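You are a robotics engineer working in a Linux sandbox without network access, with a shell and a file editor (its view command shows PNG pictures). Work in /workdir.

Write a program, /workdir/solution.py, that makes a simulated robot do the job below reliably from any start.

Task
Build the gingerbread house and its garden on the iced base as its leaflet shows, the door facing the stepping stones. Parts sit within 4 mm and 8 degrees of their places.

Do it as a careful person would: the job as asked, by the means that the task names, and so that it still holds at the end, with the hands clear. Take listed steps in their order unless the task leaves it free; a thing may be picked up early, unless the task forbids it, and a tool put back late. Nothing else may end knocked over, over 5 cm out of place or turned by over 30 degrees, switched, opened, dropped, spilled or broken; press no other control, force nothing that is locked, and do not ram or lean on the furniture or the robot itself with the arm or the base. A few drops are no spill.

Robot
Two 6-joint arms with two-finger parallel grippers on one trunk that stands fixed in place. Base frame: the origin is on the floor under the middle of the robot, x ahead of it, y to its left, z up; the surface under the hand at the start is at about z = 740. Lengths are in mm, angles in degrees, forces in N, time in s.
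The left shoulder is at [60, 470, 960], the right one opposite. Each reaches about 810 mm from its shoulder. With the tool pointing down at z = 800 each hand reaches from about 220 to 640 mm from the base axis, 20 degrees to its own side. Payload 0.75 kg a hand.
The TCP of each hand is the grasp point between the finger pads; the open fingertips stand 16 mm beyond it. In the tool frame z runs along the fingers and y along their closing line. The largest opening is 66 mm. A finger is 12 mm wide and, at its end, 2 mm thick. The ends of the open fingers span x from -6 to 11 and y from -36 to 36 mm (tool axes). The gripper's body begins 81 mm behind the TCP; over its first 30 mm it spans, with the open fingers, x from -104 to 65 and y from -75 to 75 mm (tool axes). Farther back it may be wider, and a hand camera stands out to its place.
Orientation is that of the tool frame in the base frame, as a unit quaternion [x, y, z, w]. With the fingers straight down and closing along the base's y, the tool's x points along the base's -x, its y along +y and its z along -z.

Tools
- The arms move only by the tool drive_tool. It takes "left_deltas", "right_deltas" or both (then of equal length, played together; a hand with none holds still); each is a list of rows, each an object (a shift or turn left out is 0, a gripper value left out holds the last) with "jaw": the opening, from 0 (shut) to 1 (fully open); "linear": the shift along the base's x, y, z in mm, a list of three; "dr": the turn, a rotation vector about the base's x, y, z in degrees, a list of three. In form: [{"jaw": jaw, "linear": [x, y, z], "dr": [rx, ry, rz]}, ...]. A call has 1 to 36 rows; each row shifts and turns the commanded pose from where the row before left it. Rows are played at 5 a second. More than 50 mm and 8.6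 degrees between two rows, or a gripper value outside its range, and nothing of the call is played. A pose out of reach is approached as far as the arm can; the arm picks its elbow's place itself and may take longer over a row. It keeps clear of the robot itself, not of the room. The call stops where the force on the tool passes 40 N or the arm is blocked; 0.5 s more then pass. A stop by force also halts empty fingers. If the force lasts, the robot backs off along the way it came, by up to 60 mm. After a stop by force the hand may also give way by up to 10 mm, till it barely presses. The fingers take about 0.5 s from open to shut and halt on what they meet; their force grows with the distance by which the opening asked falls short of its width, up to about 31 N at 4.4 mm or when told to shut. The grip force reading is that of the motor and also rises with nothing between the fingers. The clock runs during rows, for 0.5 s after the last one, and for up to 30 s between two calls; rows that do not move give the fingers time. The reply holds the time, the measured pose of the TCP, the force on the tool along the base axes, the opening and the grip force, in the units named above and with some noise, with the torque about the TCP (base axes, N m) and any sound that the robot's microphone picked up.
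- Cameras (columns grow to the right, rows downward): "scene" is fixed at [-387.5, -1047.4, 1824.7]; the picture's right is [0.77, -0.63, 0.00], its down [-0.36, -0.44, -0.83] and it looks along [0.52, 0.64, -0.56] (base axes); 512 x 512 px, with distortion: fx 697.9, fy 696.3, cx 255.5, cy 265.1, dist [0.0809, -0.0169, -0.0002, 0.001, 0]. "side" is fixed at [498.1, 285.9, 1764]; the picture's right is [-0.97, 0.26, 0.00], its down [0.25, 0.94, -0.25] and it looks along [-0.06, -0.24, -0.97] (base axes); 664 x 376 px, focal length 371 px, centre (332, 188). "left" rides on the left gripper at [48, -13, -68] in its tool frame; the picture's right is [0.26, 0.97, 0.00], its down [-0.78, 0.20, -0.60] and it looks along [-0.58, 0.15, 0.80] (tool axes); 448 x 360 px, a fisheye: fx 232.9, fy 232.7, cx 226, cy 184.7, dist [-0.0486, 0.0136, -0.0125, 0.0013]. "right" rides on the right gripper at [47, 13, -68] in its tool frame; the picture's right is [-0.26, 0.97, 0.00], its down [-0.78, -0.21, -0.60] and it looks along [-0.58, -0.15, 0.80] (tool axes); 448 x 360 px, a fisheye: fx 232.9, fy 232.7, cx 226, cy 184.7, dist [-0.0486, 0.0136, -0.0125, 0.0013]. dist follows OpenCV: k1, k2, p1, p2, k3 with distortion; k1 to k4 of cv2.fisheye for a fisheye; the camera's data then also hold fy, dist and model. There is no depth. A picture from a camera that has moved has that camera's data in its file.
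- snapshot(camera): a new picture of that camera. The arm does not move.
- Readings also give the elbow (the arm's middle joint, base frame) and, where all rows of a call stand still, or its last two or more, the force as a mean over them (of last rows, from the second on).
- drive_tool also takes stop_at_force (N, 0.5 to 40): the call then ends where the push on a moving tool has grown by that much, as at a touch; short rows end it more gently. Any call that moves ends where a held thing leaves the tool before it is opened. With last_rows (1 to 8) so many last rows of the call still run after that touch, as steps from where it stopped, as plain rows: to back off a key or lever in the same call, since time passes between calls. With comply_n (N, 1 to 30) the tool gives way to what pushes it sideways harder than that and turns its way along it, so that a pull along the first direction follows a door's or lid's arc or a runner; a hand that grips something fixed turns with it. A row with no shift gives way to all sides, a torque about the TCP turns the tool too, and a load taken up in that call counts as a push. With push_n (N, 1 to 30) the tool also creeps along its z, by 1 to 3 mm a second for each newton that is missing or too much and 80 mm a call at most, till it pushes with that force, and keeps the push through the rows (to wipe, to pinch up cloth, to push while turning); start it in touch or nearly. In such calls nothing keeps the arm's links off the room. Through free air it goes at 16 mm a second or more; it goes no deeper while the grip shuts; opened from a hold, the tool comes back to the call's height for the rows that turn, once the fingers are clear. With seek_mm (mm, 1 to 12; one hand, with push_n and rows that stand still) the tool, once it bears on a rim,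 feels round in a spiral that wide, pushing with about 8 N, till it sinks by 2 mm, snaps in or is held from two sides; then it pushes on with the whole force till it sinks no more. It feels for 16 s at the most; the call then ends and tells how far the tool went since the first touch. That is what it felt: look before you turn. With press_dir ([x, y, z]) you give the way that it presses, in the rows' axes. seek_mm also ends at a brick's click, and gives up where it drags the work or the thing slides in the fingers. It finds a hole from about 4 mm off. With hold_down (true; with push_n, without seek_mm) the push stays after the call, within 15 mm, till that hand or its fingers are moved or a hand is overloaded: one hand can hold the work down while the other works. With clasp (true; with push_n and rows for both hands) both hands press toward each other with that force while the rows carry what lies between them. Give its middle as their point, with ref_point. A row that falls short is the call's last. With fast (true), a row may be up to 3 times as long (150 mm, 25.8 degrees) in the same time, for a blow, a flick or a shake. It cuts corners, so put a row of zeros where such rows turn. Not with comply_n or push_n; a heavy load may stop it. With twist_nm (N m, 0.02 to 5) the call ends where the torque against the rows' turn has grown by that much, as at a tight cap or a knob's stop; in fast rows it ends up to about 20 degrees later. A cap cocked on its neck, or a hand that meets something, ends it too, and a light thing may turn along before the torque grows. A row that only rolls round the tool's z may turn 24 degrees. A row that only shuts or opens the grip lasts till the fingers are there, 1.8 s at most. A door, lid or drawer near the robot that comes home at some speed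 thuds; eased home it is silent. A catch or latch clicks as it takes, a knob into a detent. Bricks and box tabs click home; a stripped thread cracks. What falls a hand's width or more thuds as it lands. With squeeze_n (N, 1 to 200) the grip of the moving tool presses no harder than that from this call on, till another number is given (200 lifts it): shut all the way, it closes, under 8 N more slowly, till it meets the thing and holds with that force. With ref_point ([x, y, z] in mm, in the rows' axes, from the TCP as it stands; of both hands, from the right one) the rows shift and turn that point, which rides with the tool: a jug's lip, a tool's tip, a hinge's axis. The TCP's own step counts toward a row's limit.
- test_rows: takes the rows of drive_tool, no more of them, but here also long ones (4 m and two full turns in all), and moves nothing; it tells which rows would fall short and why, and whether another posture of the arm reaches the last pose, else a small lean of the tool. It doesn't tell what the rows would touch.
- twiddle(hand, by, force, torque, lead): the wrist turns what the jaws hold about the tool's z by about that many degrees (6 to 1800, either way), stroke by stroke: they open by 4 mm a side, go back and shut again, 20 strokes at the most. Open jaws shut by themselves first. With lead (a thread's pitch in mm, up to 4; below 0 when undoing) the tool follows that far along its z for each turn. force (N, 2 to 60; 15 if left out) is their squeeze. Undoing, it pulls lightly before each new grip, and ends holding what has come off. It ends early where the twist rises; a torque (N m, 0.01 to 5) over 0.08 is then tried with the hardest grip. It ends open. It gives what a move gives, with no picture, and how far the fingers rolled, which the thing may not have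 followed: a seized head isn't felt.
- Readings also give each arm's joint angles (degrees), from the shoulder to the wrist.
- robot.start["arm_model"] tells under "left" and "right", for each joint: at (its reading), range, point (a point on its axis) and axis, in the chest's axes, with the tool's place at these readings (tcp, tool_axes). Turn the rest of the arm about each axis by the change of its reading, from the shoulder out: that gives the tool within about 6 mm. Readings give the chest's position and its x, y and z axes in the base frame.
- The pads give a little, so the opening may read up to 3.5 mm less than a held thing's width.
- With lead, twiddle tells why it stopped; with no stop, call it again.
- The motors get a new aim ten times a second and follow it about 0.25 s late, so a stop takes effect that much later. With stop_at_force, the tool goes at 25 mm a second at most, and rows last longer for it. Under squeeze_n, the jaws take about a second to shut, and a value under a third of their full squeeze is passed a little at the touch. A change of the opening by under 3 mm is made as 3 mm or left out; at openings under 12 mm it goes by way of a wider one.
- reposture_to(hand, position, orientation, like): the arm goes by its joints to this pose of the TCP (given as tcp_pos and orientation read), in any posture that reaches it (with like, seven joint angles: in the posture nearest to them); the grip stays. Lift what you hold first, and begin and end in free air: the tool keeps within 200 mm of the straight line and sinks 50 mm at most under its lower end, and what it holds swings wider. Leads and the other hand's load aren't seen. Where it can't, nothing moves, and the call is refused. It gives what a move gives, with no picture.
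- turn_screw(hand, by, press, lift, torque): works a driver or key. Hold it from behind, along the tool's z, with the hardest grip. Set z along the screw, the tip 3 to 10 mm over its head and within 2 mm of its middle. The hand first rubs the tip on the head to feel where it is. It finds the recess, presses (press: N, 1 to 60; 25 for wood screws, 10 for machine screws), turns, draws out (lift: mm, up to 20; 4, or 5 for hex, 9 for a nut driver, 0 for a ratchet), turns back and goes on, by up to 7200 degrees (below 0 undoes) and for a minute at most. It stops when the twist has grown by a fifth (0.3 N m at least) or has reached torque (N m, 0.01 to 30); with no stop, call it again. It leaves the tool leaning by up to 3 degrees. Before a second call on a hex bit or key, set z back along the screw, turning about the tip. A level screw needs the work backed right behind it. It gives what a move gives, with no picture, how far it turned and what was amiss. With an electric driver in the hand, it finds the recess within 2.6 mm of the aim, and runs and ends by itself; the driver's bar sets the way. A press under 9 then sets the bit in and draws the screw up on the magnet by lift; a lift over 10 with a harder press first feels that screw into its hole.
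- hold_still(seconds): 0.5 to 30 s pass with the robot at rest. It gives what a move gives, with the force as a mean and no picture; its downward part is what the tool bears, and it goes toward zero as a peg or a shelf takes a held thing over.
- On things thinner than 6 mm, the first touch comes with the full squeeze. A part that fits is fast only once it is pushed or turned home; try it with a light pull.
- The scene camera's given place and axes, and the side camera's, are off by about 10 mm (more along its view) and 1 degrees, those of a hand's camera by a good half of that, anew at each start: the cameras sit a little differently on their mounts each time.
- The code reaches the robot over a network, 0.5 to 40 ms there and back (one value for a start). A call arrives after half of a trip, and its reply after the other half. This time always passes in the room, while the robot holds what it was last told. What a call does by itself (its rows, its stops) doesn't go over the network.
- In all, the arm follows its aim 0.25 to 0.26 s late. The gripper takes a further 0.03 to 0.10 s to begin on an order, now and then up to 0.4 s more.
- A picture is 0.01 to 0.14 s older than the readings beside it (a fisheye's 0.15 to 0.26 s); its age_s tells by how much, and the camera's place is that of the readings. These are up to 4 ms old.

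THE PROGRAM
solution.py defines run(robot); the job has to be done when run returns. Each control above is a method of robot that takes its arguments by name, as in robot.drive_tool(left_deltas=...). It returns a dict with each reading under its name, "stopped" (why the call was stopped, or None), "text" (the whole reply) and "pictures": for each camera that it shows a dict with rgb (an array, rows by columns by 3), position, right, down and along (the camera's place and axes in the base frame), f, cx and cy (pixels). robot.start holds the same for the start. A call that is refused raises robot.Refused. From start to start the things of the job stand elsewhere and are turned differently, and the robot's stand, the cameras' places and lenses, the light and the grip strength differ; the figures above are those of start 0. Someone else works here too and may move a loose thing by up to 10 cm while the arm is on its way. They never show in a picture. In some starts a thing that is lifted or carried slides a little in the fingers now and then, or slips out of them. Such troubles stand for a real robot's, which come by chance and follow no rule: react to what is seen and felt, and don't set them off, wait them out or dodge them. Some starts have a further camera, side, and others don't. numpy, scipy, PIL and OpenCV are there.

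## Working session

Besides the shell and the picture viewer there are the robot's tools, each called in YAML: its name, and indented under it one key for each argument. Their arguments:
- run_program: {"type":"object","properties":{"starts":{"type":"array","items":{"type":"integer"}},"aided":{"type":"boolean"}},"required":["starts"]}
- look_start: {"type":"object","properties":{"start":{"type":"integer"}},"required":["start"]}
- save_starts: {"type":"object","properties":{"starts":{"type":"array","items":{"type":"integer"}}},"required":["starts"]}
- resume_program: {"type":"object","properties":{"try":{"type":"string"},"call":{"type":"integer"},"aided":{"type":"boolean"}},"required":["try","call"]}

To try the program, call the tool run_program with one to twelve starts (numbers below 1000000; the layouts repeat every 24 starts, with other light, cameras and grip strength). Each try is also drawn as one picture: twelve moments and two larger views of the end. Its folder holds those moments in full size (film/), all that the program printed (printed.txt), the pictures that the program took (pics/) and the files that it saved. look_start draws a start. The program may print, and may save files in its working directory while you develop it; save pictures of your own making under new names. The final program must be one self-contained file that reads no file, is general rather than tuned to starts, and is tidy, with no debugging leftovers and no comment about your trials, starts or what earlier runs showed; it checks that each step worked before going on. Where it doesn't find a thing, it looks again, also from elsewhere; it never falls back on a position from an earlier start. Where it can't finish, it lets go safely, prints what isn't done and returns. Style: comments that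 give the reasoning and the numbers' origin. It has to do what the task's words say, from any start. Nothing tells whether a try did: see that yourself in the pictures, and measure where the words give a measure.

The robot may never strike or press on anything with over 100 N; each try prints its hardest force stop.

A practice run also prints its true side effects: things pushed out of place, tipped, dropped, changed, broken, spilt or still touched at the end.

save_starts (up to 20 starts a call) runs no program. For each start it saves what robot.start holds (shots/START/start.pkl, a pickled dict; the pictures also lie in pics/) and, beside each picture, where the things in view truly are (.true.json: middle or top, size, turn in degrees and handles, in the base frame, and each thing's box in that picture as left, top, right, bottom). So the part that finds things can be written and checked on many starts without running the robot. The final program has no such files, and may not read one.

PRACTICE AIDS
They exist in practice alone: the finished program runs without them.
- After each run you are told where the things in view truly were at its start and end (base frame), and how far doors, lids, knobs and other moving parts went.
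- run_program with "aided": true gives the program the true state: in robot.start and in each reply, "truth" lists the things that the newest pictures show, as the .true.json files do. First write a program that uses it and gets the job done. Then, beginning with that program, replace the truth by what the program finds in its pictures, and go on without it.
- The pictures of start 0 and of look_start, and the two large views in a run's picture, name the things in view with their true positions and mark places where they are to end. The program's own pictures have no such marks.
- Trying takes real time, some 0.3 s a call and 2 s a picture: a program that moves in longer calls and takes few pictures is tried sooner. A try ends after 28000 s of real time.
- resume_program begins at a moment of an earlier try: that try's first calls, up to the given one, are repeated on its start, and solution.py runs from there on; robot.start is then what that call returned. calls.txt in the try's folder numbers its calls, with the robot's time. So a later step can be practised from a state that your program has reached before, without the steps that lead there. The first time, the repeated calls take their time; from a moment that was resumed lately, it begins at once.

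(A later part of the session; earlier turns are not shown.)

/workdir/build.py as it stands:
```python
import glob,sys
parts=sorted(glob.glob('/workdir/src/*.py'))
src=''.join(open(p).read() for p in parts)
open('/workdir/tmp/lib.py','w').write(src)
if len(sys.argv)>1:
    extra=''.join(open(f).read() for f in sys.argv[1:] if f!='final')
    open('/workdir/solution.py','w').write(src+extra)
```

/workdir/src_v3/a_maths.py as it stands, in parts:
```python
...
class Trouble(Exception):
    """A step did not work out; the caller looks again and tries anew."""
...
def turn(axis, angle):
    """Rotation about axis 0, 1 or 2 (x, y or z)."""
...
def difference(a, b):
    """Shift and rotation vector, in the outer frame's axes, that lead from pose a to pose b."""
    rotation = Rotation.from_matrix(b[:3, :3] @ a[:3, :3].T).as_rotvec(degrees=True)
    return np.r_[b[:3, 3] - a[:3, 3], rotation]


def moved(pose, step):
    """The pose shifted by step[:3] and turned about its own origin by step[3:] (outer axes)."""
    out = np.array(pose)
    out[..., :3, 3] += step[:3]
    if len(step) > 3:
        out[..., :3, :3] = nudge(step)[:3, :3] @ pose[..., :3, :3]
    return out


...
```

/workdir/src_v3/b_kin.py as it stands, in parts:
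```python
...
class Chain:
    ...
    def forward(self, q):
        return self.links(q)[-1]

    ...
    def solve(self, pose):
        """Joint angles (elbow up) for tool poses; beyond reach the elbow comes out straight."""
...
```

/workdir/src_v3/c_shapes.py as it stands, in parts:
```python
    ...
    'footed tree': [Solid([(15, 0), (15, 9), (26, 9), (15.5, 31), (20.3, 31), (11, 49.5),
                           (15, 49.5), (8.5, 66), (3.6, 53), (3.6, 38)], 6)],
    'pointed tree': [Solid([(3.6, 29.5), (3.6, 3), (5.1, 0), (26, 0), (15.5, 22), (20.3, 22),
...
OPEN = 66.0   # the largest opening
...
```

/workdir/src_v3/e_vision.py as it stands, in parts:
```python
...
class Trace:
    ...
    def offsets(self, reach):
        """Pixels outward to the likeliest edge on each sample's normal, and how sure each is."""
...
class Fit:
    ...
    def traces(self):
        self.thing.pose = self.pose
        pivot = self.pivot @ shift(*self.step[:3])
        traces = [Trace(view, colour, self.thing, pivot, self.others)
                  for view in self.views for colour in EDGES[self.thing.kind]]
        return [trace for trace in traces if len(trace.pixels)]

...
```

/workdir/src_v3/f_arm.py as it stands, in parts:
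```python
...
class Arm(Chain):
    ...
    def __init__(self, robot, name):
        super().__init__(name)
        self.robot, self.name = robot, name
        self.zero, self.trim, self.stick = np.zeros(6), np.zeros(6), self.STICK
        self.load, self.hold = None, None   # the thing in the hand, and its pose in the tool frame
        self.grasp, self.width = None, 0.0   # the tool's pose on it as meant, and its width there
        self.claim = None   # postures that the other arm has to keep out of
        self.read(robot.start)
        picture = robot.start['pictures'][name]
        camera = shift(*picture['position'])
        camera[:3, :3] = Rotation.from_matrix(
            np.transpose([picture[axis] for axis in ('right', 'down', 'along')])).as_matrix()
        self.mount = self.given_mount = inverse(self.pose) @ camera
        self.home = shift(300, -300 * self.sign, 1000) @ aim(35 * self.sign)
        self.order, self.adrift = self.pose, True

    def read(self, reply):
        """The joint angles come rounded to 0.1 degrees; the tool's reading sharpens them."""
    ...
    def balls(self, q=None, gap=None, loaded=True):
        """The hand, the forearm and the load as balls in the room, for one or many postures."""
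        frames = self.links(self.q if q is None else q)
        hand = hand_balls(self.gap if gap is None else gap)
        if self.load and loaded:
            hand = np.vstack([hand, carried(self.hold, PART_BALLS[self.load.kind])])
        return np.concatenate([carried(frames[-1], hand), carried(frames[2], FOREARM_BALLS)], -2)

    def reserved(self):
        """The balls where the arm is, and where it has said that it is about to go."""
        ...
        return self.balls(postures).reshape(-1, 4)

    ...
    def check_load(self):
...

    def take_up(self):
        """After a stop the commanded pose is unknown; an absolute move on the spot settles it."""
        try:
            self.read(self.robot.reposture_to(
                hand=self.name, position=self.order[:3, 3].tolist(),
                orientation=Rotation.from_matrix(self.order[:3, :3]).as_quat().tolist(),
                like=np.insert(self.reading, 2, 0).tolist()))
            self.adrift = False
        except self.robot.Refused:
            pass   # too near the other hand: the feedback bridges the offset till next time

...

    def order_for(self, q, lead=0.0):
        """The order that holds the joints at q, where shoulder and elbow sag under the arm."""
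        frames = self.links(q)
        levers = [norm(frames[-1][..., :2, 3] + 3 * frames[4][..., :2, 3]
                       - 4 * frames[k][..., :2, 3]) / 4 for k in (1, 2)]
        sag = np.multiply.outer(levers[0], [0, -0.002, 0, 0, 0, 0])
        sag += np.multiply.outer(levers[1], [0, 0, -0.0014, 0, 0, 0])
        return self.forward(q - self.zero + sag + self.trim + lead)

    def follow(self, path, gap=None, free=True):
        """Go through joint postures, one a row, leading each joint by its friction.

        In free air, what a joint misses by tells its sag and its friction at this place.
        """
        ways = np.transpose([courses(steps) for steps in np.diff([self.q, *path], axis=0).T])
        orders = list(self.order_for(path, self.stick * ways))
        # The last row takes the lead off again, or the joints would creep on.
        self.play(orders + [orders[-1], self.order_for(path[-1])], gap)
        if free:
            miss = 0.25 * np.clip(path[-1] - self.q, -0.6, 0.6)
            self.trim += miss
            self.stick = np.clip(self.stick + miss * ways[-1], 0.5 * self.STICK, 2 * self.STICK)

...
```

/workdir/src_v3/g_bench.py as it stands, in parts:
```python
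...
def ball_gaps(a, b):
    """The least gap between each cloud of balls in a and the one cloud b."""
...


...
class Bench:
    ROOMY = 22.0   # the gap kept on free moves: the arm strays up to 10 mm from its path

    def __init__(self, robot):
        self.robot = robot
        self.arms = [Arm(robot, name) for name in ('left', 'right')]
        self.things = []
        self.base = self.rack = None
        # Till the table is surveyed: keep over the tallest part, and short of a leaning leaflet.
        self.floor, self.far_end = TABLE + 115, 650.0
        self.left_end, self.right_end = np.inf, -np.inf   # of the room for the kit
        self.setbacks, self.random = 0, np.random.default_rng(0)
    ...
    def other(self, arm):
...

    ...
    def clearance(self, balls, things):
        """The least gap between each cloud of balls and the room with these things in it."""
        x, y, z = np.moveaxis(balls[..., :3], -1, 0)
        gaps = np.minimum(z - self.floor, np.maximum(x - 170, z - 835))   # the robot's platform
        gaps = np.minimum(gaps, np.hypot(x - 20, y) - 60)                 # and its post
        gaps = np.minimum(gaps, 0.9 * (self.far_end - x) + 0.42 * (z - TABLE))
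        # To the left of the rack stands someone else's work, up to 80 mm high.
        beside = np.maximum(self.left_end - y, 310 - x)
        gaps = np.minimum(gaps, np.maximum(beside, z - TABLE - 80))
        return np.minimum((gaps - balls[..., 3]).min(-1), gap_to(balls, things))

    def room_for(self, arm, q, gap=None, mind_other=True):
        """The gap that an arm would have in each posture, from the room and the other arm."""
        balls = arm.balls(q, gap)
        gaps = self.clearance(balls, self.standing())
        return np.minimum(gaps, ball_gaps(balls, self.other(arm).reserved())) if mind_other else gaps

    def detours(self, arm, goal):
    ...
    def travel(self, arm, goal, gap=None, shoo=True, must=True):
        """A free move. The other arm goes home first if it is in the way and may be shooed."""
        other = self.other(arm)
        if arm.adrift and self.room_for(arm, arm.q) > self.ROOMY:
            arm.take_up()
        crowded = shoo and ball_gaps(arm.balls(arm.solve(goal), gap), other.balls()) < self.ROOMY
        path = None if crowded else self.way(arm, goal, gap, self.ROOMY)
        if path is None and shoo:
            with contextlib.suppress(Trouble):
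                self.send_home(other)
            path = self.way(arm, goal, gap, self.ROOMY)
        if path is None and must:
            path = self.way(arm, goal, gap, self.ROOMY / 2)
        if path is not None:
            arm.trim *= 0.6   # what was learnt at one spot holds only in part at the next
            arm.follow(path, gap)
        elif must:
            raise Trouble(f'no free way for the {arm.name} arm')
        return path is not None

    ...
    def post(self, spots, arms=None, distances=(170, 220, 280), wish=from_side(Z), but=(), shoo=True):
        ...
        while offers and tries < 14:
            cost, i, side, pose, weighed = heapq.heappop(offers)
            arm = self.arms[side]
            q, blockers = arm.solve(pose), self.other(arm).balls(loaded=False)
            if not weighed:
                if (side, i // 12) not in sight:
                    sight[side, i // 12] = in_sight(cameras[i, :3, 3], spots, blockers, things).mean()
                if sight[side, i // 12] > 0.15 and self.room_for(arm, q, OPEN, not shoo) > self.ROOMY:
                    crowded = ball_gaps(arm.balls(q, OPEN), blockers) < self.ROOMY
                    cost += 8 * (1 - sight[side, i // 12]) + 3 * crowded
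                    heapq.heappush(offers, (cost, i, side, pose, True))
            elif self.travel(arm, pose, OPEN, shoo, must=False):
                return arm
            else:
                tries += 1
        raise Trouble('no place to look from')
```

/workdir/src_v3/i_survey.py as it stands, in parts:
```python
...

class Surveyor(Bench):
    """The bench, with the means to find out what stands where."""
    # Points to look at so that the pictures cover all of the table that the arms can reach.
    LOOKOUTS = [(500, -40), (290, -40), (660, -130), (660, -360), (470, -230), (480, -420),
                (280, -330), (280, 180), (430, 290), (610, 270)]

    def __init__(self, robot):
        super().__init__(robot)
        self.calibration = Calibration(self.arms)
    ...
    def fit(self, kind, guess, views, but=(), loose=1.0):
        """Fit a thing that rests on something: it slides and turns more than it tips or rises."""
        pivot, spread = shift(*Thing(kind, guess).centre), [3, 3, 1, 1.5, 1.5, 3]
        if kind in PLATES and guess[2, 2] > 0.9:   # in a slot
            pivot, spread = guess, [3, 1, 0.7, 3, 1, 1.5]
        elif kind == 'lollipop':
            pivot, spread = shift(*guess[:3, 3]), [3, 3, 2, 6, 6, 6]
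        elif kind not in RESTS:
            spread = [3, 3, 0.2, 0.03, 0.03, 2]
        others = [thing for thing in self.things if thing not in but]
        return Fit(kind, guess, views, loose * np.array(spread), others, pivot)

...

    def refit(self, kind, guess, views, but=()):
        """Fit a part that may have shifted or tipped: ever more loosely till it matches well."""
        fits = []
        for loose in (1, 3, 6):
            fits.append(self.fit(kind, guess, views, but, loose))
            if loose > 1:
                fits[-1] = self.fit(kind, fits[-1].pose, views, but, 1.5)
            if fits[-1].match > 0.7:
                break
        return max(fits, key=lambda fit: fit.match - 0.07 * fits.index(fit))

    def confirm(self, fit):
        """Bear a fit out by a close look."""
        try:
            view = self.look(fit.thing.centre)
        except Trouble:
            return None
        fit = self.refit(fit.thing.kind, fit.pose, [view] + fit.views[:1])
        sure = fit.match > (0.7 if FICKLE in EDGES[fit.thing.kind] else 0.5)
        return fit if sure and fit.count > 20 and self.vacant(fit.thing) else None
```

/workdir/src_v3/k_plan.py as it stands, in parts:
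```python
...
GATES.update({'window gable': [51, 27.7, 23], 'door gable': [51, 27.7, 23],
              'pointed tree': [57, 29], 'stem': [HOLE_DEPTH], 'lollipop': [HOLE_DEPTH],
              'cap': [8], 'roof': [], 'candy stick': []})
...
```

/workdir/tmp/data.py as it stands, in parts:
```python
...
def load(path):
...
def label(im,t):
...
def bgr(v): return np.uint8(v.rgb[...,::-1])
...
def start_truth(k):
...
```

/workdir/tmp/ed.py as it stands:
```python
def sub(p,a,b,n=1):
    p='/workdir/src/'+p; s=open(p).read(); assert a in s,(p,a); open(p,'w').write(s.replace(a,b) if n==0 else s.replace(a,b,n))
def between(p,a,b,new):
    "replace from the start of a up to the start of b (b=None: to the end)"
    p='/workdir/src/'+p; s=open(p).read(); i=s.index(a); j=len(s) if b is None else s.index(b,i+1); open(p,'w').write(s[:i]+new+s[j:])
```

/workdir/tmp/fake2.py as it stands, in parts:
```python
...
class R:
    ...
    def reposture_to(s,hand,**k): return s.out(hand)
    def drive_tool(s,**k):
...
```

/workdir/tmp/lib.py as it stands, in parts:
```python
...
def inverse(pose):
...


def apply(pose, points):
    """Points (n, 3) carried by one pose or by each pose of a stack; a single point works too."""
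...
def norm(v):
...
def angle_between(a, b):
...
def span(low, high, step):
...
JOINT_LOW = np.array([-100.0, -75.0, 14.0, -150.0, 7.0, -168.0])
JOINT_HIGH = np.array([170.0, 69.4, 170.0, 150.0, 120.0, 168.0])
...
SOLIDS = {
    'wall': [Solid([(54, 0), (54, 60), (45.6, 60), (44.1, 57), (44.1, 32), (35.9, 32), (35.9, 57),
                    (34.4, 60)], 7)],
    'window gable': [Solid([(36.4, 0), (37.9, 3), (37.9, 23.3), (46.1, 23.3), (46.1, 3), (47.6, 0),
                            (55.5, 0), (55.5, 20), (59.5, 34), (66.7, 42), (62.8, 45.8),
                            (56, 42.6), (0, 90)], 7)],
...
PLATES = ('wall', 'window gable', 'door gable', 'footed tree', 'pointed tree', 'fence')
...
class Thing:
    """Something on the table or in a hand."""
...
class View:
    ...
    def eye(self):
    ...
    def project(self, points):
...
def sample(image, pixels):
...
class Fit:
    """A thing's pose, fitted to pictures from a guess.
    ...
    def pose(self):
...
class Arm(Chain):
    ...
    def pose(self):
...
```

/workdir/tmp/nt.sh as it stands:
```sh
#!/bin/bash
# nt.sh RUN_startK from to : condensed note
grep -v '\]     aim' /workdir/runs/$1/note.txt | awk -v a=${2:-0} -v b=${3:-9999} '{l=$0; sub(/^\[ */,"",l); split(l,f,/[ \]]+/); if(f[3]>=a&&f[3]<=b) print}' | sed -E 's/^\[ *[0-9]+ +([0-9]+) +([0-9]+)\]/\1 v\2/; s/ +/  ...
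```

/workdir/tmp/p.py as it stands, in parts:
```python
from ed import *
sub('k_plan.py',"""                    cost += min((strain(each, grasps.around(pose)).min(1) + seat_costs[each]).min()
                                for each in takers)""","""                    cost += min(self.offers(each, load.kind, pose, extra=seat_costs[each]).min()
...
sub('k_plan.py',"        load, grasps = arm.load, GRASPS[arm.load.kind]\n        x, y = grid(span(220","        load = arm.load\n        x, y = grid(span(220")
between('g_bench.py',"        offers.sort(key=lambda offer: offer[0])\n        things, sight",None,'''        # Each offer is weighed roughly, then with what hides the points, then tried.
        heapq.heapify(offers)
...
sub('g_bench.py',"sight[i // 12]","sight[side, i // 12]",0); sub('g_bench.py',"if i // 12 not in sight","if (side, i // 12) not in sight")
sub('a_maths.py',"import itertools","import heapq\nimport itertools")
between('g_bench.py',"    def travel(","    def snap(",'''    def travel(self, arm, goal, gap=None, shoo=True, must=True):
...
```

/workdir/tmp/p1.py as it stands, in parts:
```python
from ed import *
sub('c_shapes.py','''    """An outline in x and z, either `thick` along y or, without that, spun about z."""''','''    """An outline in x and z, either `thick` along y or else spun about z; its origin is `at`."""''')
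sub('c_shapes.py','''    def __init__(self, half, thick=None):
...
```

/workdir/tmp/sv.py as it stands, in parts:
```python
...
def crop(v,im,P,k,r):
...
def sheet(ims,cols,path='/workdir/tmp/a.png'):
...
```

View /workdir/tmp/a.png

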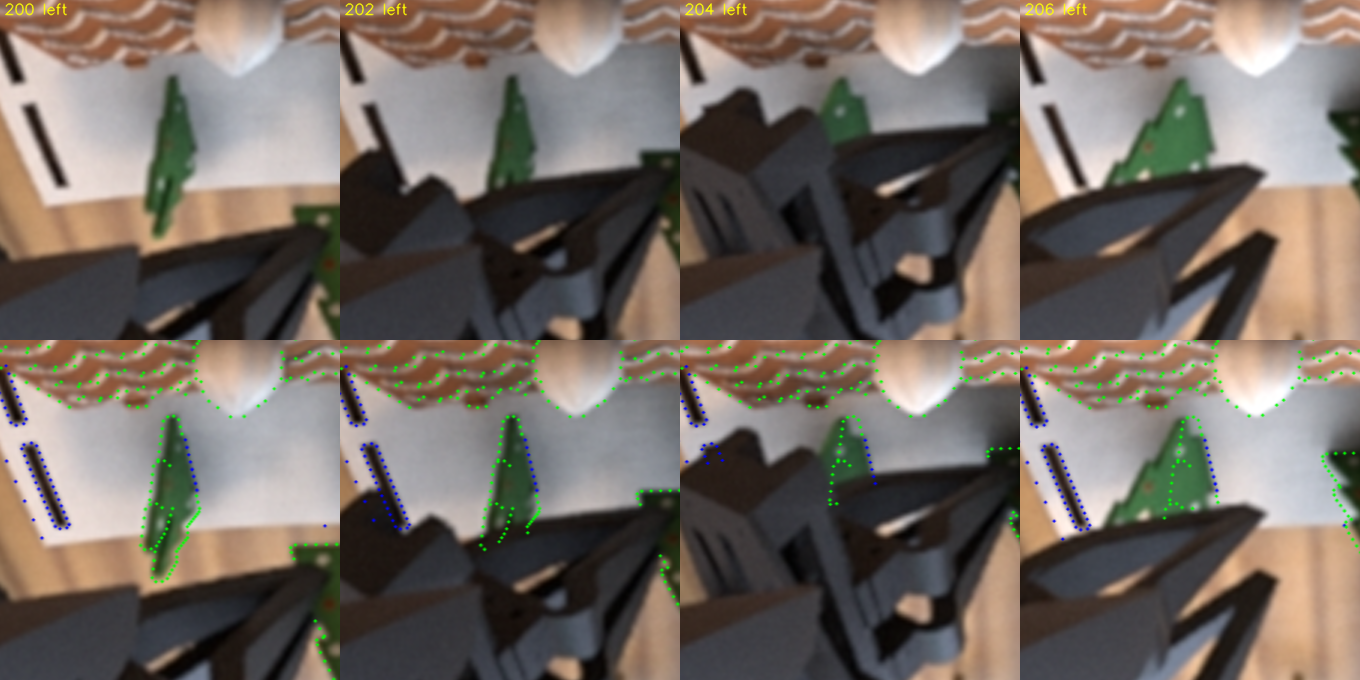

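```bash
cd /workdir/tmp; cat sv.py | head -30; python3 zm.py 025_start8 6 230 footed_tree 175 179 182 2>&1 | tail -3
```

```text
"sv.py RUN_startK i j k ... : views with the believed things drawn in"
from data import *
import sys
def overlay(v,k=2,kinds=None,things=None):
    im=cv2.resize(bgr(v),None,fx=k,fy=k,interpolation=cv2.INTER_CUBIC)
    T=things or [Thing(a,p) for a,p,_,_ in v.d['things']]
    for t in T:
        if t.kind=='leaflet' or (kinds and t.kind not in kinds): continue
        for c in EDGES[t.kind]:
            tr=Trace(v,c,t,t.pose,[o for o in T if o is not t])
            for p in tr.pixels: cv2.circle(im,(int((p[0]+.5)*k*16-8),int((p[1]+.5)*k*16-8)),16,(255,0,0) if t.kind in HOLDERS else (0,255,0),-1,cv2.LINE_AA,4)
    return im
def crop(v,im,P,k,r):
    p=(v.project(np.array([P],float))[0]+.5)*k; return cv2.getRectSubPix(im,(2*r,2*r),(float(p[0]),float(p[1])))
def sheet(ims,cols,path='/workdir/tmp/a.png'):
    while len(ims)%cols: ims.append(ims[0]*0)
    cv2.imwrite(path,np.vstack([np.hstack(ims[i:i+cols]) for i in range(0,len(ims),cols)]))
if __name__=='__main__':
    V,L=load(sys.argv[1]); a=sys.argv[2:]; z=0
    if a[0].startswith('z'): z=float(a.pop(0)[1:])
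    ims=[]
    for i in map(int,a):
        v=V[i]
        if z:
            im=overlay(v,z); held=[Thing(a,p) for a,p,_,h in v.d['things'] if h]
            P=held[0].centre if held else apply(v.pose@inverse(v.d['mount']),[0,0,45])
            im=crop(v,im,P,z,240)
        else: im=overlay(v,1.5)
        ims.append(label(im,'%d %s'%(i,v.d['arm'])))
    sheet(ims,min(len(ims),3 if z else 2))
```

View /workdir/tmp/a.png

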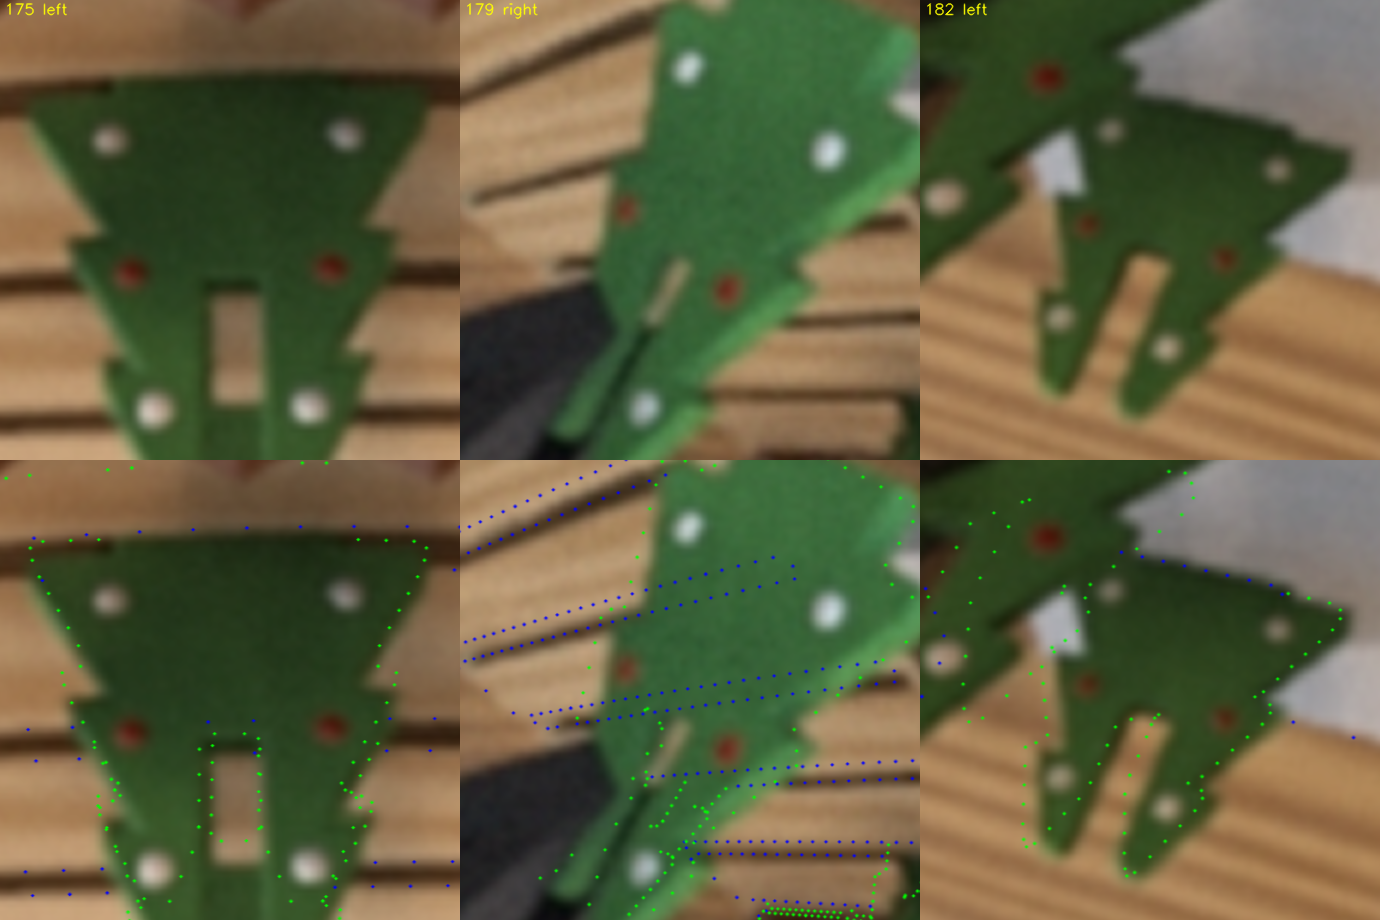

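```bash
cd /workdir/tmp; cat > rect.py <<'E'
"rect.py RUN kind views: plate rectified after a fit, with the model outline"
from sv import *
V,L=load(sys.argv[1]); kind=sys.argv[2].replace('_',' '); ims=[]
for i in map(int,sys.argv[3:]):
    v=V[i]; T=[Thing(a,p) for a,p,_,h in v.d['things']]
    t=min([t for t in T if t.kind==kind],key=lambda t:angle_between(t.centre-v.eye,v.pose[:3,2]@np.eye(3)-.28*v.pose[:3,1])+norm(t.centre-v.eye)/10)
    f=Fit(kind,t.pose,[v],[3,3,2,4,2,2],[o for o in T if o is not t]); f=Fit(kind,f.pose,[v],[1,1,1,2,1,1],[o for o in T if o is not t]); S=SOLIDS[kind][0]
    side=np.sign(apply(inverse(f.pose),v.eye)[1]); k=6; xs=span(-38,38,1/k); zs=span(-5,80,1/k)[::-1]
    P=np.stack(np.broadcast_arrays(xs,side*S.thick/2,zs[:,None]),-1); im=sample(bgr(v),v.project(apply(f.pose,P.reshape(-1,3))).reshape(*P.shape[:2],2))
    cv2.polylines(im,[np.int32((S.outline*[1,-1]+[38,80])*k)],True,(255,255,0),1); ims.append(label(im,'%d m%.2f'%(i,f.match)))
sheet(ims,3)
E
python3 rect.py 025_start8 footed_tree 175 179 182; python3 -c "
from lib import *
print(SOLIDS['footed tree'][0].half)"
```

```text
[[15.   0. ]
 [15.   9. ]
 [26.   9. ]
 [15.5 31. ]
 [20.3 31. ]
 [11.  49.5]
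 [15.  49.5]
 [ 8.5 66. ]
 [ 3.6 53. ]
 [ 3.6 38. ]]
```

View /workdir/tmp/a.png

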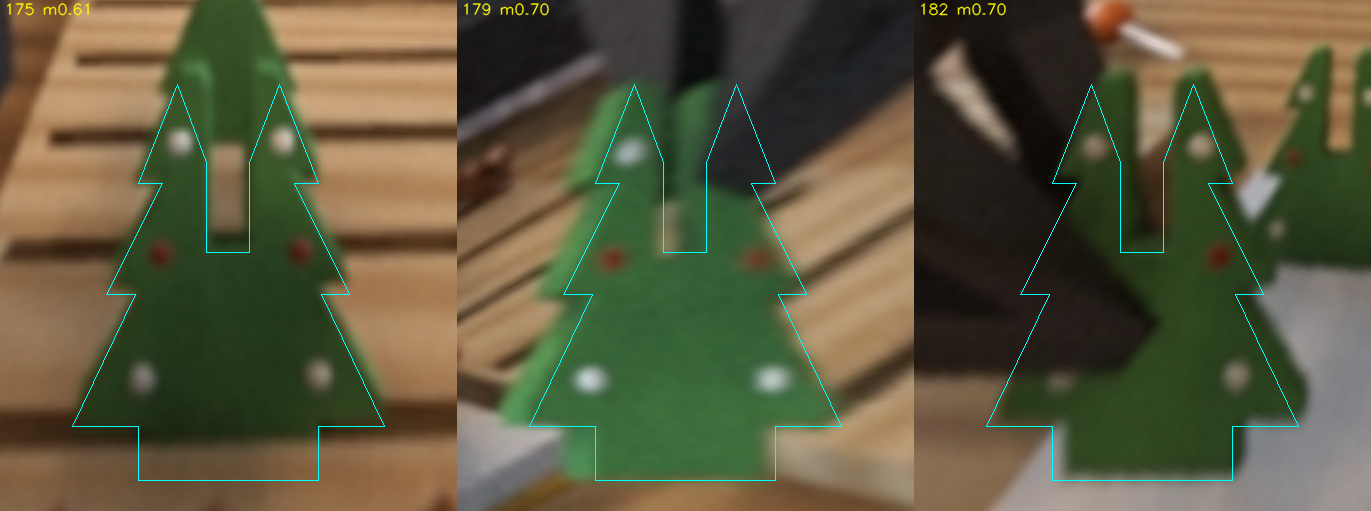

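```bash
cd /workdir/tmp; python3 - <<'E'
from ed import *
sub('c_shapes.py',"(15, 49.5), (8.5, 66), (3.6, 53), (3.6, 38)], 6)]","(15, 49.5), (7.6, 66), (5.1, 66), (3.6, 63), (3.6, 38)], 6)]")
E
cd ..; python3 build.py; cd tmp; python3 rect.py 025_start8 footed_tree 175 179 182; cp a.png b.png; python3 rect.py 025_start8 pointed_tree 191 195 198; python3 -c "
import cv2,numpy as np
cv2.imwrite('a.png',np.vstack([cv2.imread('b.png'),cv2.imread('a.png')]))"
```

```text
(no output)
```

View /workdir/tmp/a.png

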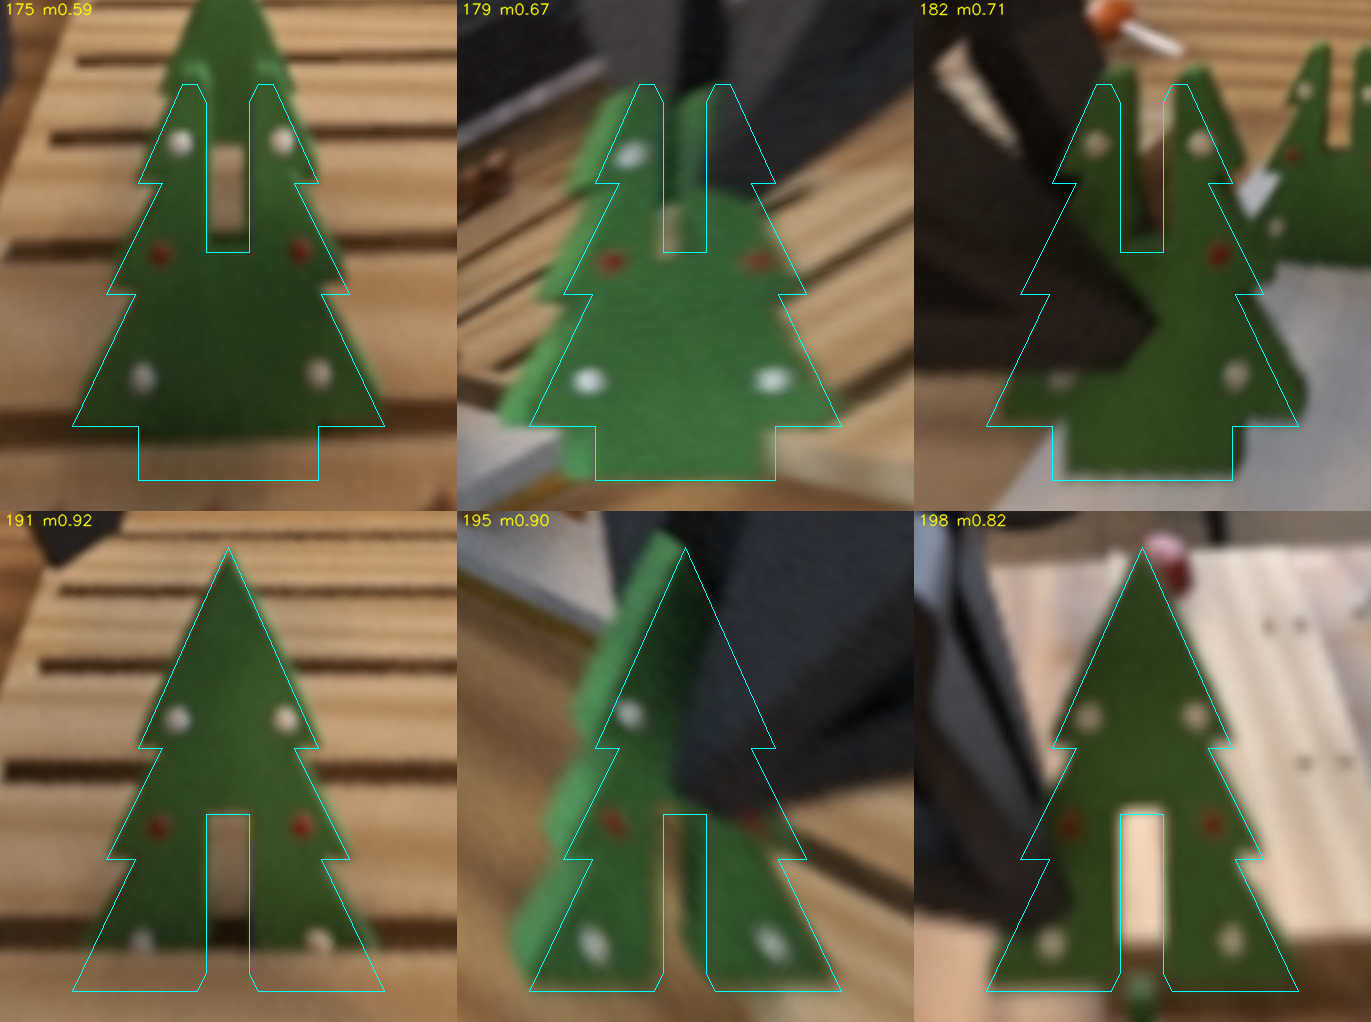

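```bash
cd /workdir/tmp; python3 - <<'E'
from sv import *
seen=set()
for t in start_truth(8):
    if t['name'] not in seen: seen.add(t['name']); print(t['name'],t.get('size'),t['centre'])
V,L=load('025_start8'); ims=[]
for i in (175,179,182):
    v=V[i]; kind='footed tree'; T=[Thing(a,p) for a,p,_,h in v.d['things']]
    t=min([t for t in T if t.kind==kind],key=lambda t:angle_between(t.centre-v.eye,v.pose[:3,2]@np.eye(3)-.28*v.pose[:3,1])+norm(t.centre-v.eye)/10)
    O=[o for o in T if o is not t]
    f=Fit(kind,t.pose,[v],[3,3,2,4,2,2],O); f=Fit(kind,f.pose,[v],[1,1,1,2,1,1],O); tr=f.traces()[0]; off,sure=tr.offsets(1.5); k=4
    im=cv2.resize(bgr(v),None,fx=k,fy=k,interpolation=cv2.INTER_CUBIC)
    for p,o,s in zip(tr.pixels,off,sure): cv2.circle(im,(int((p[0]+.5)*k),int((p[1]+.5)*k)),2,(0,255,0) if s>.3 and abs(o)<1 else (0,0,255) if s>.3 else (255,0,255),-1)
    ims.append(label(crop(v,im,f.thing.centre,k,230),'%.2f'%f.match))
sheet(ims,3)
E
```

```text
iced base [268.0, 200.0, 18.0] [552.0, -70.0, 749.0]
side wall [108.0, 7.0, 60.0] [539.0, 187.0, 775.0]
footed tree half [52.0, 6.0, 67.0] [456.0, 231.0, 779.0]
pointed tree half [52.0, 6.0, 74.0] [457.0, 141.0, 782.0]
door gable [135.0, 7.0, 90.0] [662.0, 189.0, 791.0]
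window gable [135.0, 7.0, 90.0] [621.0, 188.0, 791.0]
chocolate fence [50.0, 6.0, 38.0] [415.0, 251.0, 764.0]
lollipop [23.0, 23.0, 63.0] [568.0, -312.0, 747.0]
roof panel [73.0, 120.0, 31.0] [334.0, -48.0, 755.0]
```

View /workdir/tmp/a.png

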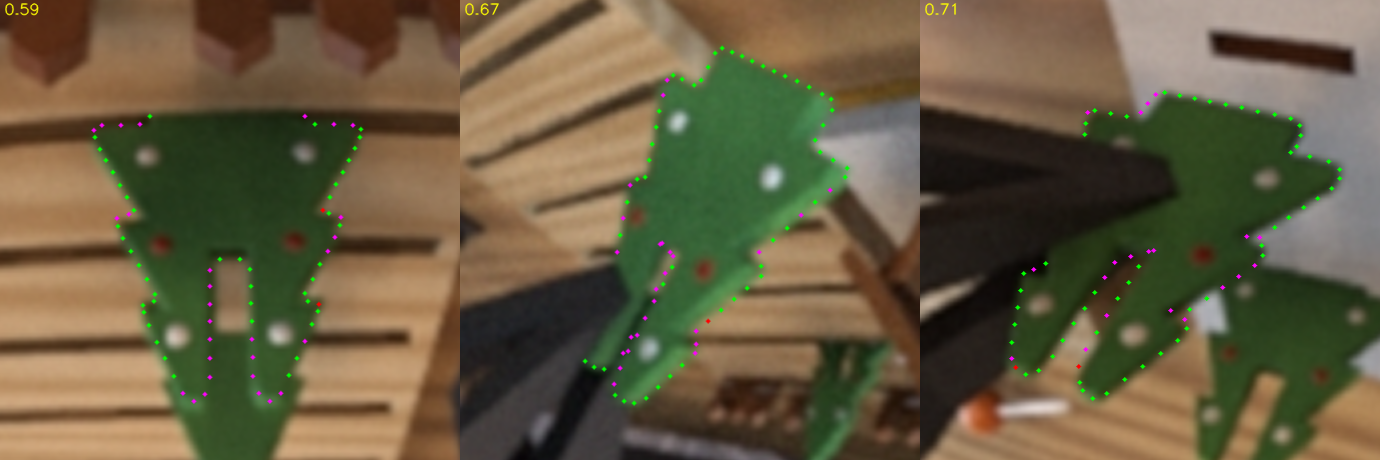

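```bash
cd /workdir/tmp; python3 - <<'E'
from ed import *
sub('c_shapes.py',"(7.6, 66), (5.1, 66), (3.6, 63)","(7.2, 67), (5.1, 67), (3.6, 64)")
sub('k_plan.py',"'pointed tree': [57, 29]","'pointed tree': [58, 29]")
sub('f_arm.py',"        self.order, self.adrift = self.pose, True\n","        self.order = self.pose   # the pose that the robot is commanded to\n")
between('f_arm.py',"    def take_up(self):","    def order_for",'''    def anchor(self):
        """Command the arm, in absolute terms, to where it stands.

        Rows are relative, and the robot drops without a word what it cannot do of them: near a
        limit, near itself, after a stop. All later rows would then be off by as much.
        """
        q = np.clip(self.solve(self.pose), JOINT_LOW, JOINT_HIGH)
        order = self.order_for(q)
        with contextlib.suppress(self.robot.Refused):   # the other hand may be too near
            self.read(self.robot.reposture_to(
                hand=self.name, position=order[:3, 3].tolist(),
                orientation=Rotation.from_matrix(order[:3, :3]).as_quat().tolist(),
                like=np.insert(q - self.zero, 2, 0).tolist()))
            self.order = order

    def play(self, orders, gap=None, lag=35.0, **options):
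        """Send poses (as the robot reads them) as rows. The tool may trail them by `lag`."""
        rows, poses = [], [self.order]
        for order in orders:
            step = difference(poses[-1], order)
            count = int(max(norm(step[:3]) / 49, norm(step[3:]) / 8.5)) + 1
            row = {'linear': (step[:3] / count).tolist(), 'dr': (step[3:] / count).tolist()}
            rows += [row if gap is None else {**row, 'jaw': min(gap / OPEN, 1.0)}] * count
            poses += [moved(order, -step * k / count) for k in reversed(range(count))]
        for first in range(0, len(rows), 36):
            reply = self.robot.drive_tool(**{f'{self.name}_deltas': rows[first:first + 36]},
                                          **options)
            self.read(reply)
            self.order = poses[min(first + 36, len(rows))]
            behind = apart(self.order, self.forward(self.reading)) > lag
            if reply['stopped'] or behind:
                self.order = self.forward(self.reading)
                self.anchor()
            self.check_load()
            if reply['stopped'] or behind:
                raise Trouble(f'the {self.name} arm did not get there: {reply["stopped"] or "it lags"}')

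''')
sub('f_arm.py',"""        if free:
            miss =""","""        if free and apart(self.forward(path[-1]), self.pose) < 9:   # else something held it back
            miss =""")
sub('a_maths.py','''def moved(pose, step):''','''def apart(a, b):
    """The distance between two poses, where a degree counts as 5 mm."""
    return norm(difference(a, b) * [1, 1, 1, 5, 5, 5])


def moved(pose, step):''')
sub('g_bench.py',"""        if arm.adrift and self.room_for(arm, arm.q) > self.ROOMY:
            arm.take_up()
        crowded = shoo and ball_gaps(arm.balls(arm.solve(goal), gap), other.balls()) < self.ROOMY
""","""        crowded = shoo and ball_gaps(arm.balls(arm.solve(goal), gap), other.balls()) < self.ALOOF
""")
sub('g_bench.py',"""            arm.trim *= 0.6   # what was learnt at one spot holds only in part at the next
""","""            arm.trim *= 0.6   # what was learnt at one spot holds only in part at the next
            arm.anchor()
""")
sub('g_bench.py',"""    ROOMY = 22.0   # the gap kept on free moves: the arm strays up to 10 mm from its path
""","""    ROOMY = 22.0   # the gap kept on free moves: the arm strays up to 10 mm from its path
    ALOOF = 34.0   # the gap kept from the other arm: nearer, the robot cuts moves short
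""")
sub('g_bench.py',"""        return np.minimum(gaps, ball_gaps(balls, self.other(arm).reserved())) if mind_other else gaps
""","""        if not mind_other:
            return gaps
        return np.minimum(gaps, ball_gaps(balls, self.other(arm).reserved()) + self.ROOMY - self.ALOOF)
""")
sub('g_bench.py',"crowded = ball_gaps(arm.balls(q, OPEN), blockers) < self.ROOMY","crowded = ball_gaps(arm.balls(q, OPEN), blockers) < self.ALOOF")
sub('g_bench.py',"""        gaps = np.minimum(gaps, np.hypot(x - 20, y) - 60)                 # and its post
""","""        gaps = np.minimum(gaps, np.hypot(x - 20, y) - 60)                 # its post
        shoulders = np.stack([x - 60, np.abs(y) - 470, np.maximum(z - 980, 0)], -1)
        gaps = np.minimum(gaps, norm(shoulders) - 100)                    # and its shoulders
""")
E
cat fake2.py; sed -n 1,60p vt1.py | head -30
```

```text
# kinematic stand-in with perfect perception: checks that planning and paths work
import pickle,sys,numpy as np,os,time,traceback
from world import *
import lib as S
class R:
    class Refused(Exception): pass
    def __init__(s,k):
        s.start=pickle.load(open(f'/workdir/shots/{k}/start.pkl','rb')); s.r=dict(s.start); s.T={n:S.Arm(s,n).pose for n in('left','right')}; s.rows=0
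    def out(s,n):
        T=s.T[n]; s.r.update({n+'_tcp_pos':T[:3,3],n+'_orientation':S.Rotation.from_matrix(T[:3,:3]).as_quat(),n+'_joint angles':np.insert(S.Chain(n).solve(T),2,0),'stopped':None}); return dict(s.r)
    def reposture_to(s,hand,**k): return s.out(hand)
    def drive_tool(s,**k):
        for n in s.T:
            if n+'_deltas' in k:
                for row in k[n+'_deltas']:
                    s.T[n]=S.moved(s.T[n],np.r_[row['linear'],row['dr']]); s.rows+=1
                    if 'jaw' in row: s.r[n+'_finger_gap']=row['jaw']*66 or s.width
                s.rows+=2.5
                return s.out(n)
    def snapshot(s,camera): return {'pictures':s.start['pictures']}
class F:
    def __init__(s,kind,guess,views,*a,**k): s.pose=guess; s.match=1; s.count=100; s.thing=Thing(kind,guess); s.views=views; s.step=np.zeros(6)
S.Fit=F; S.Arm.order_for=lambda s,q,lead=0: s.forward(q); S.Builder.calibrate=lambda s,n:None; S.Builder.lower=lambda s,arm,seat,*a:(arm.glide(s.base.pose@seat@inverse(arm.hold)),True)[1]
import world as W; W.R0=R
def wrapm(name,g):
    f=getattr(S.Builder,name); setattr(S.Builder,name,lambda s,*a,**k:(g(s,*a),f(s,*a,**k))[1])
wrapm('close_on',lambda s,arm,t,g,w:setattr(s.robot,'width',w-1))
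wrapm('pick',lambda s,t,arm,*a:print(t.kind[:4]+':'+arm.name[0].upper(),end='',flush=True))
wrapm('hand_over',lambda s,*a:print('~',end='')); wrapm('put_down',lambda s,*a:print('_',end=' ')); wrapm('drag',lambda s,h,st:(setattr(s.robot,'width',0),print(h.kind,st[:2],end=' ')))
wrapm('seat',lambda s,arm,seat:print('>%s%.0f'%(arm.name[0].upper(),s.plan_seating(arm,s.base.pose@seat)[0]),end=' '))
if __name__=='__main__':
  for k in map(int,sys.argv[1:]):
    t0=time.time(); b=world(k,S.Builder); b.rack_place=Thing('rack',b.rack.pose); print(k,end=' ')
    try:
        for arm in sorted(b.arms,key=lambda a:-abs(a.pose[1,3])): b.travel(arm,arm.home,shoo=False)
        b.arrange()
        for n in range(70):
            if b.step(): break
        else: print('ENDLESS',b.todo()[0][0])
    except Trouble as e: print('TROUBLE',e,[(f.name,f.lineno) for f in traceback.extract_tb(e.__traceback__)][1:],end=' ')
    print('| %.0f s sim, %.0f cpu'%(b.robot.rows*.2,time.time()-t0))
from lib_extra import *
import time, json
from plot import grid as tile
def draw(view,things,others=(),k=1,hands=False):
    im=cv2.resize(np.uint8(view.rgb[...,::-1]),None,fx=k,fy=k,interpolation=cv2.INTER_CUBIC)
    if hands:
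        for b in view.hands:
            p=view.project(b[None,:3])[0]; r=233*np.arcsin(min(1,b[3]/norm(b[:3]-view.eye))); cv2.circle(im,tuple(np.int32((p+.5)*k)),int(r*k),(255,120,0),1)
    for t in things:
        for c in EDGES[t.kind]:
            tr=Trace(view,c,t,t.pose,[o for o in others if o is not t])
            if not len(tr.pixels): continue
            off,sure=tr.offsets(1.5)
            for p,o,s in zip(tr.pixels,off,sure): cv2.circle(im,tuple(np.int32(((p+.5)*k-.5)*8)),4*k,(0,255,0) if s>.3 and abs(o)<1 else (255,0,255),-1,cv2.LINE_AA,3)
    return im
def campose(p):
    C=shift(*p['position']); C[:3,:3]=Rotation.from_matrix(np.array([p['right'],p['down'],p['along']]).T).as_matrix(); return C
if __name__=='__main__':
    log=pickle.load(open('../runs/005_start9/log.pkl','rb')); ims=[]
    for l in log[::6]:
        n=l['hand']; ch=Chain(n); T=ch.forward(readq(ch,n,l['read'])); B=hand_balls(l['read'][n+'_finger_gap'])[:2*len(FINGER)]
        v=View(l['pic'],campose(l['pic']),np.c_[apply(T,B[:,:3]),B[:,3]])
        t0=time.time(); P=sweep('base',flat(0,0,0),[v],count=1); t1=time.time()
        f=Fit('base',P[0],[v],[8,8,12,4,4,2]); t2=time.time()
        print(n,P[0][:2,3],round(yaw_of(P[0])),f.step,f.count,round(f.match,2),f.doubt,round(t1-t0,2),round(t2-t1,2))
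        ims.append(draw(v,[Thing('base',f.pose)],hands=len(ims)%4==0))
    tile(ims,4)
```

```bash
cd /workdir/tmp; python3 - <<'E'
from ed import *
between('i_survey.py',"    def refit(self","    def confirm",'''    def refit(self, kind, guess, views, but=(), looseness=(1, 3, 6)):
        """Fit a part that may have shifted or tipped: ever more loosely till it matches well.

        A plate leans by up to 12 degrees in a slot, and by twice that if it was knocked.
        """
        leans = (0, -8, 8, -18, 18) if upright(kind, guess) else (0,)
        tries = [(abs(lean) / 400, lean, looseness[0]) for lean in leans]
        tries += [(0.025 * loose, 0, loose) for loose in looseness[1:]]
        fits = []
        for handicap, lean, loose in tries:
            fit = self.fit(kind, guess @ turn(0, lean), views, but, loose)
            if loose > 1:
                fit = self.fit(kind, fit.pose, views, but, 1.5)
            fits.append((fit.match * (fit.count > 12) - handicap, fit))
            if fit.match > 0.72:
                break
        return max(fits, key=lambda pair: pair[0])[1]

''')
sub('i_survey.py',"        if kind in PLATES and guess[2, 2] > 0.9:   # in a slot\n","        if upright(kind, guess):\n")
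sub('i_survey.py',"class Surveyor(Bench):",'''def upright(kind, pose):
    """Whether this is a plate that stands in a slot."""
    return kind in PLATES and pose[2, 2] > 0.8


class Surveyor(Bench):''')
E
cd ..; python3 build.py; tmp/nt.sh 025_start0 0 999 | grep -n -B8 -A3 "STOP" | head -40; cat tmp/world.py | head -30; cat tmp/lib_extra.py | head
```

```text
113-793 v145 gauge v2 try0 m0.69 n179 [0.2 0.1 -0.3 -0.1 -0.3 0.1] 
114-793 v145 lower candy stick right tilt 10 slack 24
115-800 v147 gauge v2 try0 m0.77 n179 [-0.1 0.5 0.3 0 0.3 0.1] AT [-2 -0.4 -2.1 0.3 0.2 0.1]
116-807 v149 verify SEATED candy stick [395 4 855]m0.74 n236 [0.8 2.7 -1.7 0.3 -0.1 0.7]
117-811 v150 inspect footed tree [426 268 783]m0.53 n80 [-0.1 -0.6 0.5 -0.3 -0.2 -0.2]
118-822 v151 pick False footed tree [426 268 783] left tilt 3 gap 21.2 slack 43
119-829 v152 inspect footed tree [425 268 783]m0.58 n76 [-0 -0 0.1 0 -0 0]
120-836 v153 pregrasp m0.00 n74 [-0 0 -0 -0 -0 -0]
121:847 v153 STOP stopped in row 3 (left hand): the force on the tool passed its limit at 40 N (the readings are from after the stop); the commanded pose is now the measured 
122-847 v153 closed 21.2/6 force 0.1 [-2.8 10 -28.3 -2.1 -1.3 -0.3]
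123-847 v153 pick TROUBLE the left arm was stopped: stopped in row 3 (left hand): the force on the tool passed its limit at 40 N (the readings are from after the stop); the c
124-892 v163 follow base [358 31 749]m0.94 n582 [0.1 0.2 -0.1 0 -0 -0]
from data import *
import sys,time
BLOCK={0:(400,-177,0),2:(442,-238,3),4:(353,-218,-33),6:(456,-231,-1),8:(443,-334,1),10:(412,-330,22),12:(483,-226,1),14:(472,-230,7),18:(446,-443,-2),20:(372,-302,17),22:(452,-166,-1),1:(494,-179,-21),3:(450,-222,0),5:(451,-176,0),7:(491,-289,-1),9:(454,-292,-3),11:(464,-231,0),13:(399,-274,-4),15:(446,-330,0),17:(420,-247,-3),19:(455,-307,4),21:(457,-232,-2),23:(464,-282,7),16:(450,-330,0)}
class R0:
    def __init__(s,k): s.start=pickle.load(open(f'/workdir/shots/{k}/start.pkl','rb'))
def world(k,cls):
    b=cls(R0(k)); T=true_things(start_truth(k)); b.base=T[0]; b.floor=TABLE; b.far_end=np.inf
    for t in T:
        if t.kind=='lollipop': t.pose=flat(*t.raw['centre'][:2],t.raw['yaw'])@shift(0,-20,0)@RESTS['lollipop'][0] if t.raw['tilt']>30 else flat(*t.raw['centre'][:2],t.raw['yaw'],t.raw['centre'][2]+19)@turn(0,19)
    w=sorted([t for t in T if t.kind=='wall'],key=lambda t:t.pose[0,3])[0]
    b.rack=Thing('rack',flat(*w.pose[:2,3],yaw_of(w.pose)+90)); b.left_end=b.rack.centre[1]+125
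    B=flat(*BLOCK[k]); st=STEM.get(k,(300,-300))
    b.things=T+[b.rack,Thing('block',B),Thing('candy stick',B@shift(27.5,0,24.5)@turn(0,90)),Thing('cap',B@shift(-18,-68,20)),Thing('stem',flat(*st,0))]
    b.right_end=B[1,3]-115
    return b
def slide(b,h,step):
    for t in b.riders(h)+[h]: t.pose=moved(t.pose,step)
from lib import *
import pickle
np.set_printoptions(precision=2,suppress=True,linewidth=200)
def readq(ch,n,r):
    q=np.delete(r[n+'_joint angles'],2); T=shift(*r[n+'_tcp_pos']); T[:3,:3]=Rotation.from_quat(r[n+'_orientation']).as_matrix()
    return q+np.linalg.lstsq(np.vstack([np.eye(6),ch.jacobian(q)]),np.r_[np.zeros(6),difference(ch.forward(q),T)],rcond=None)[0]
```

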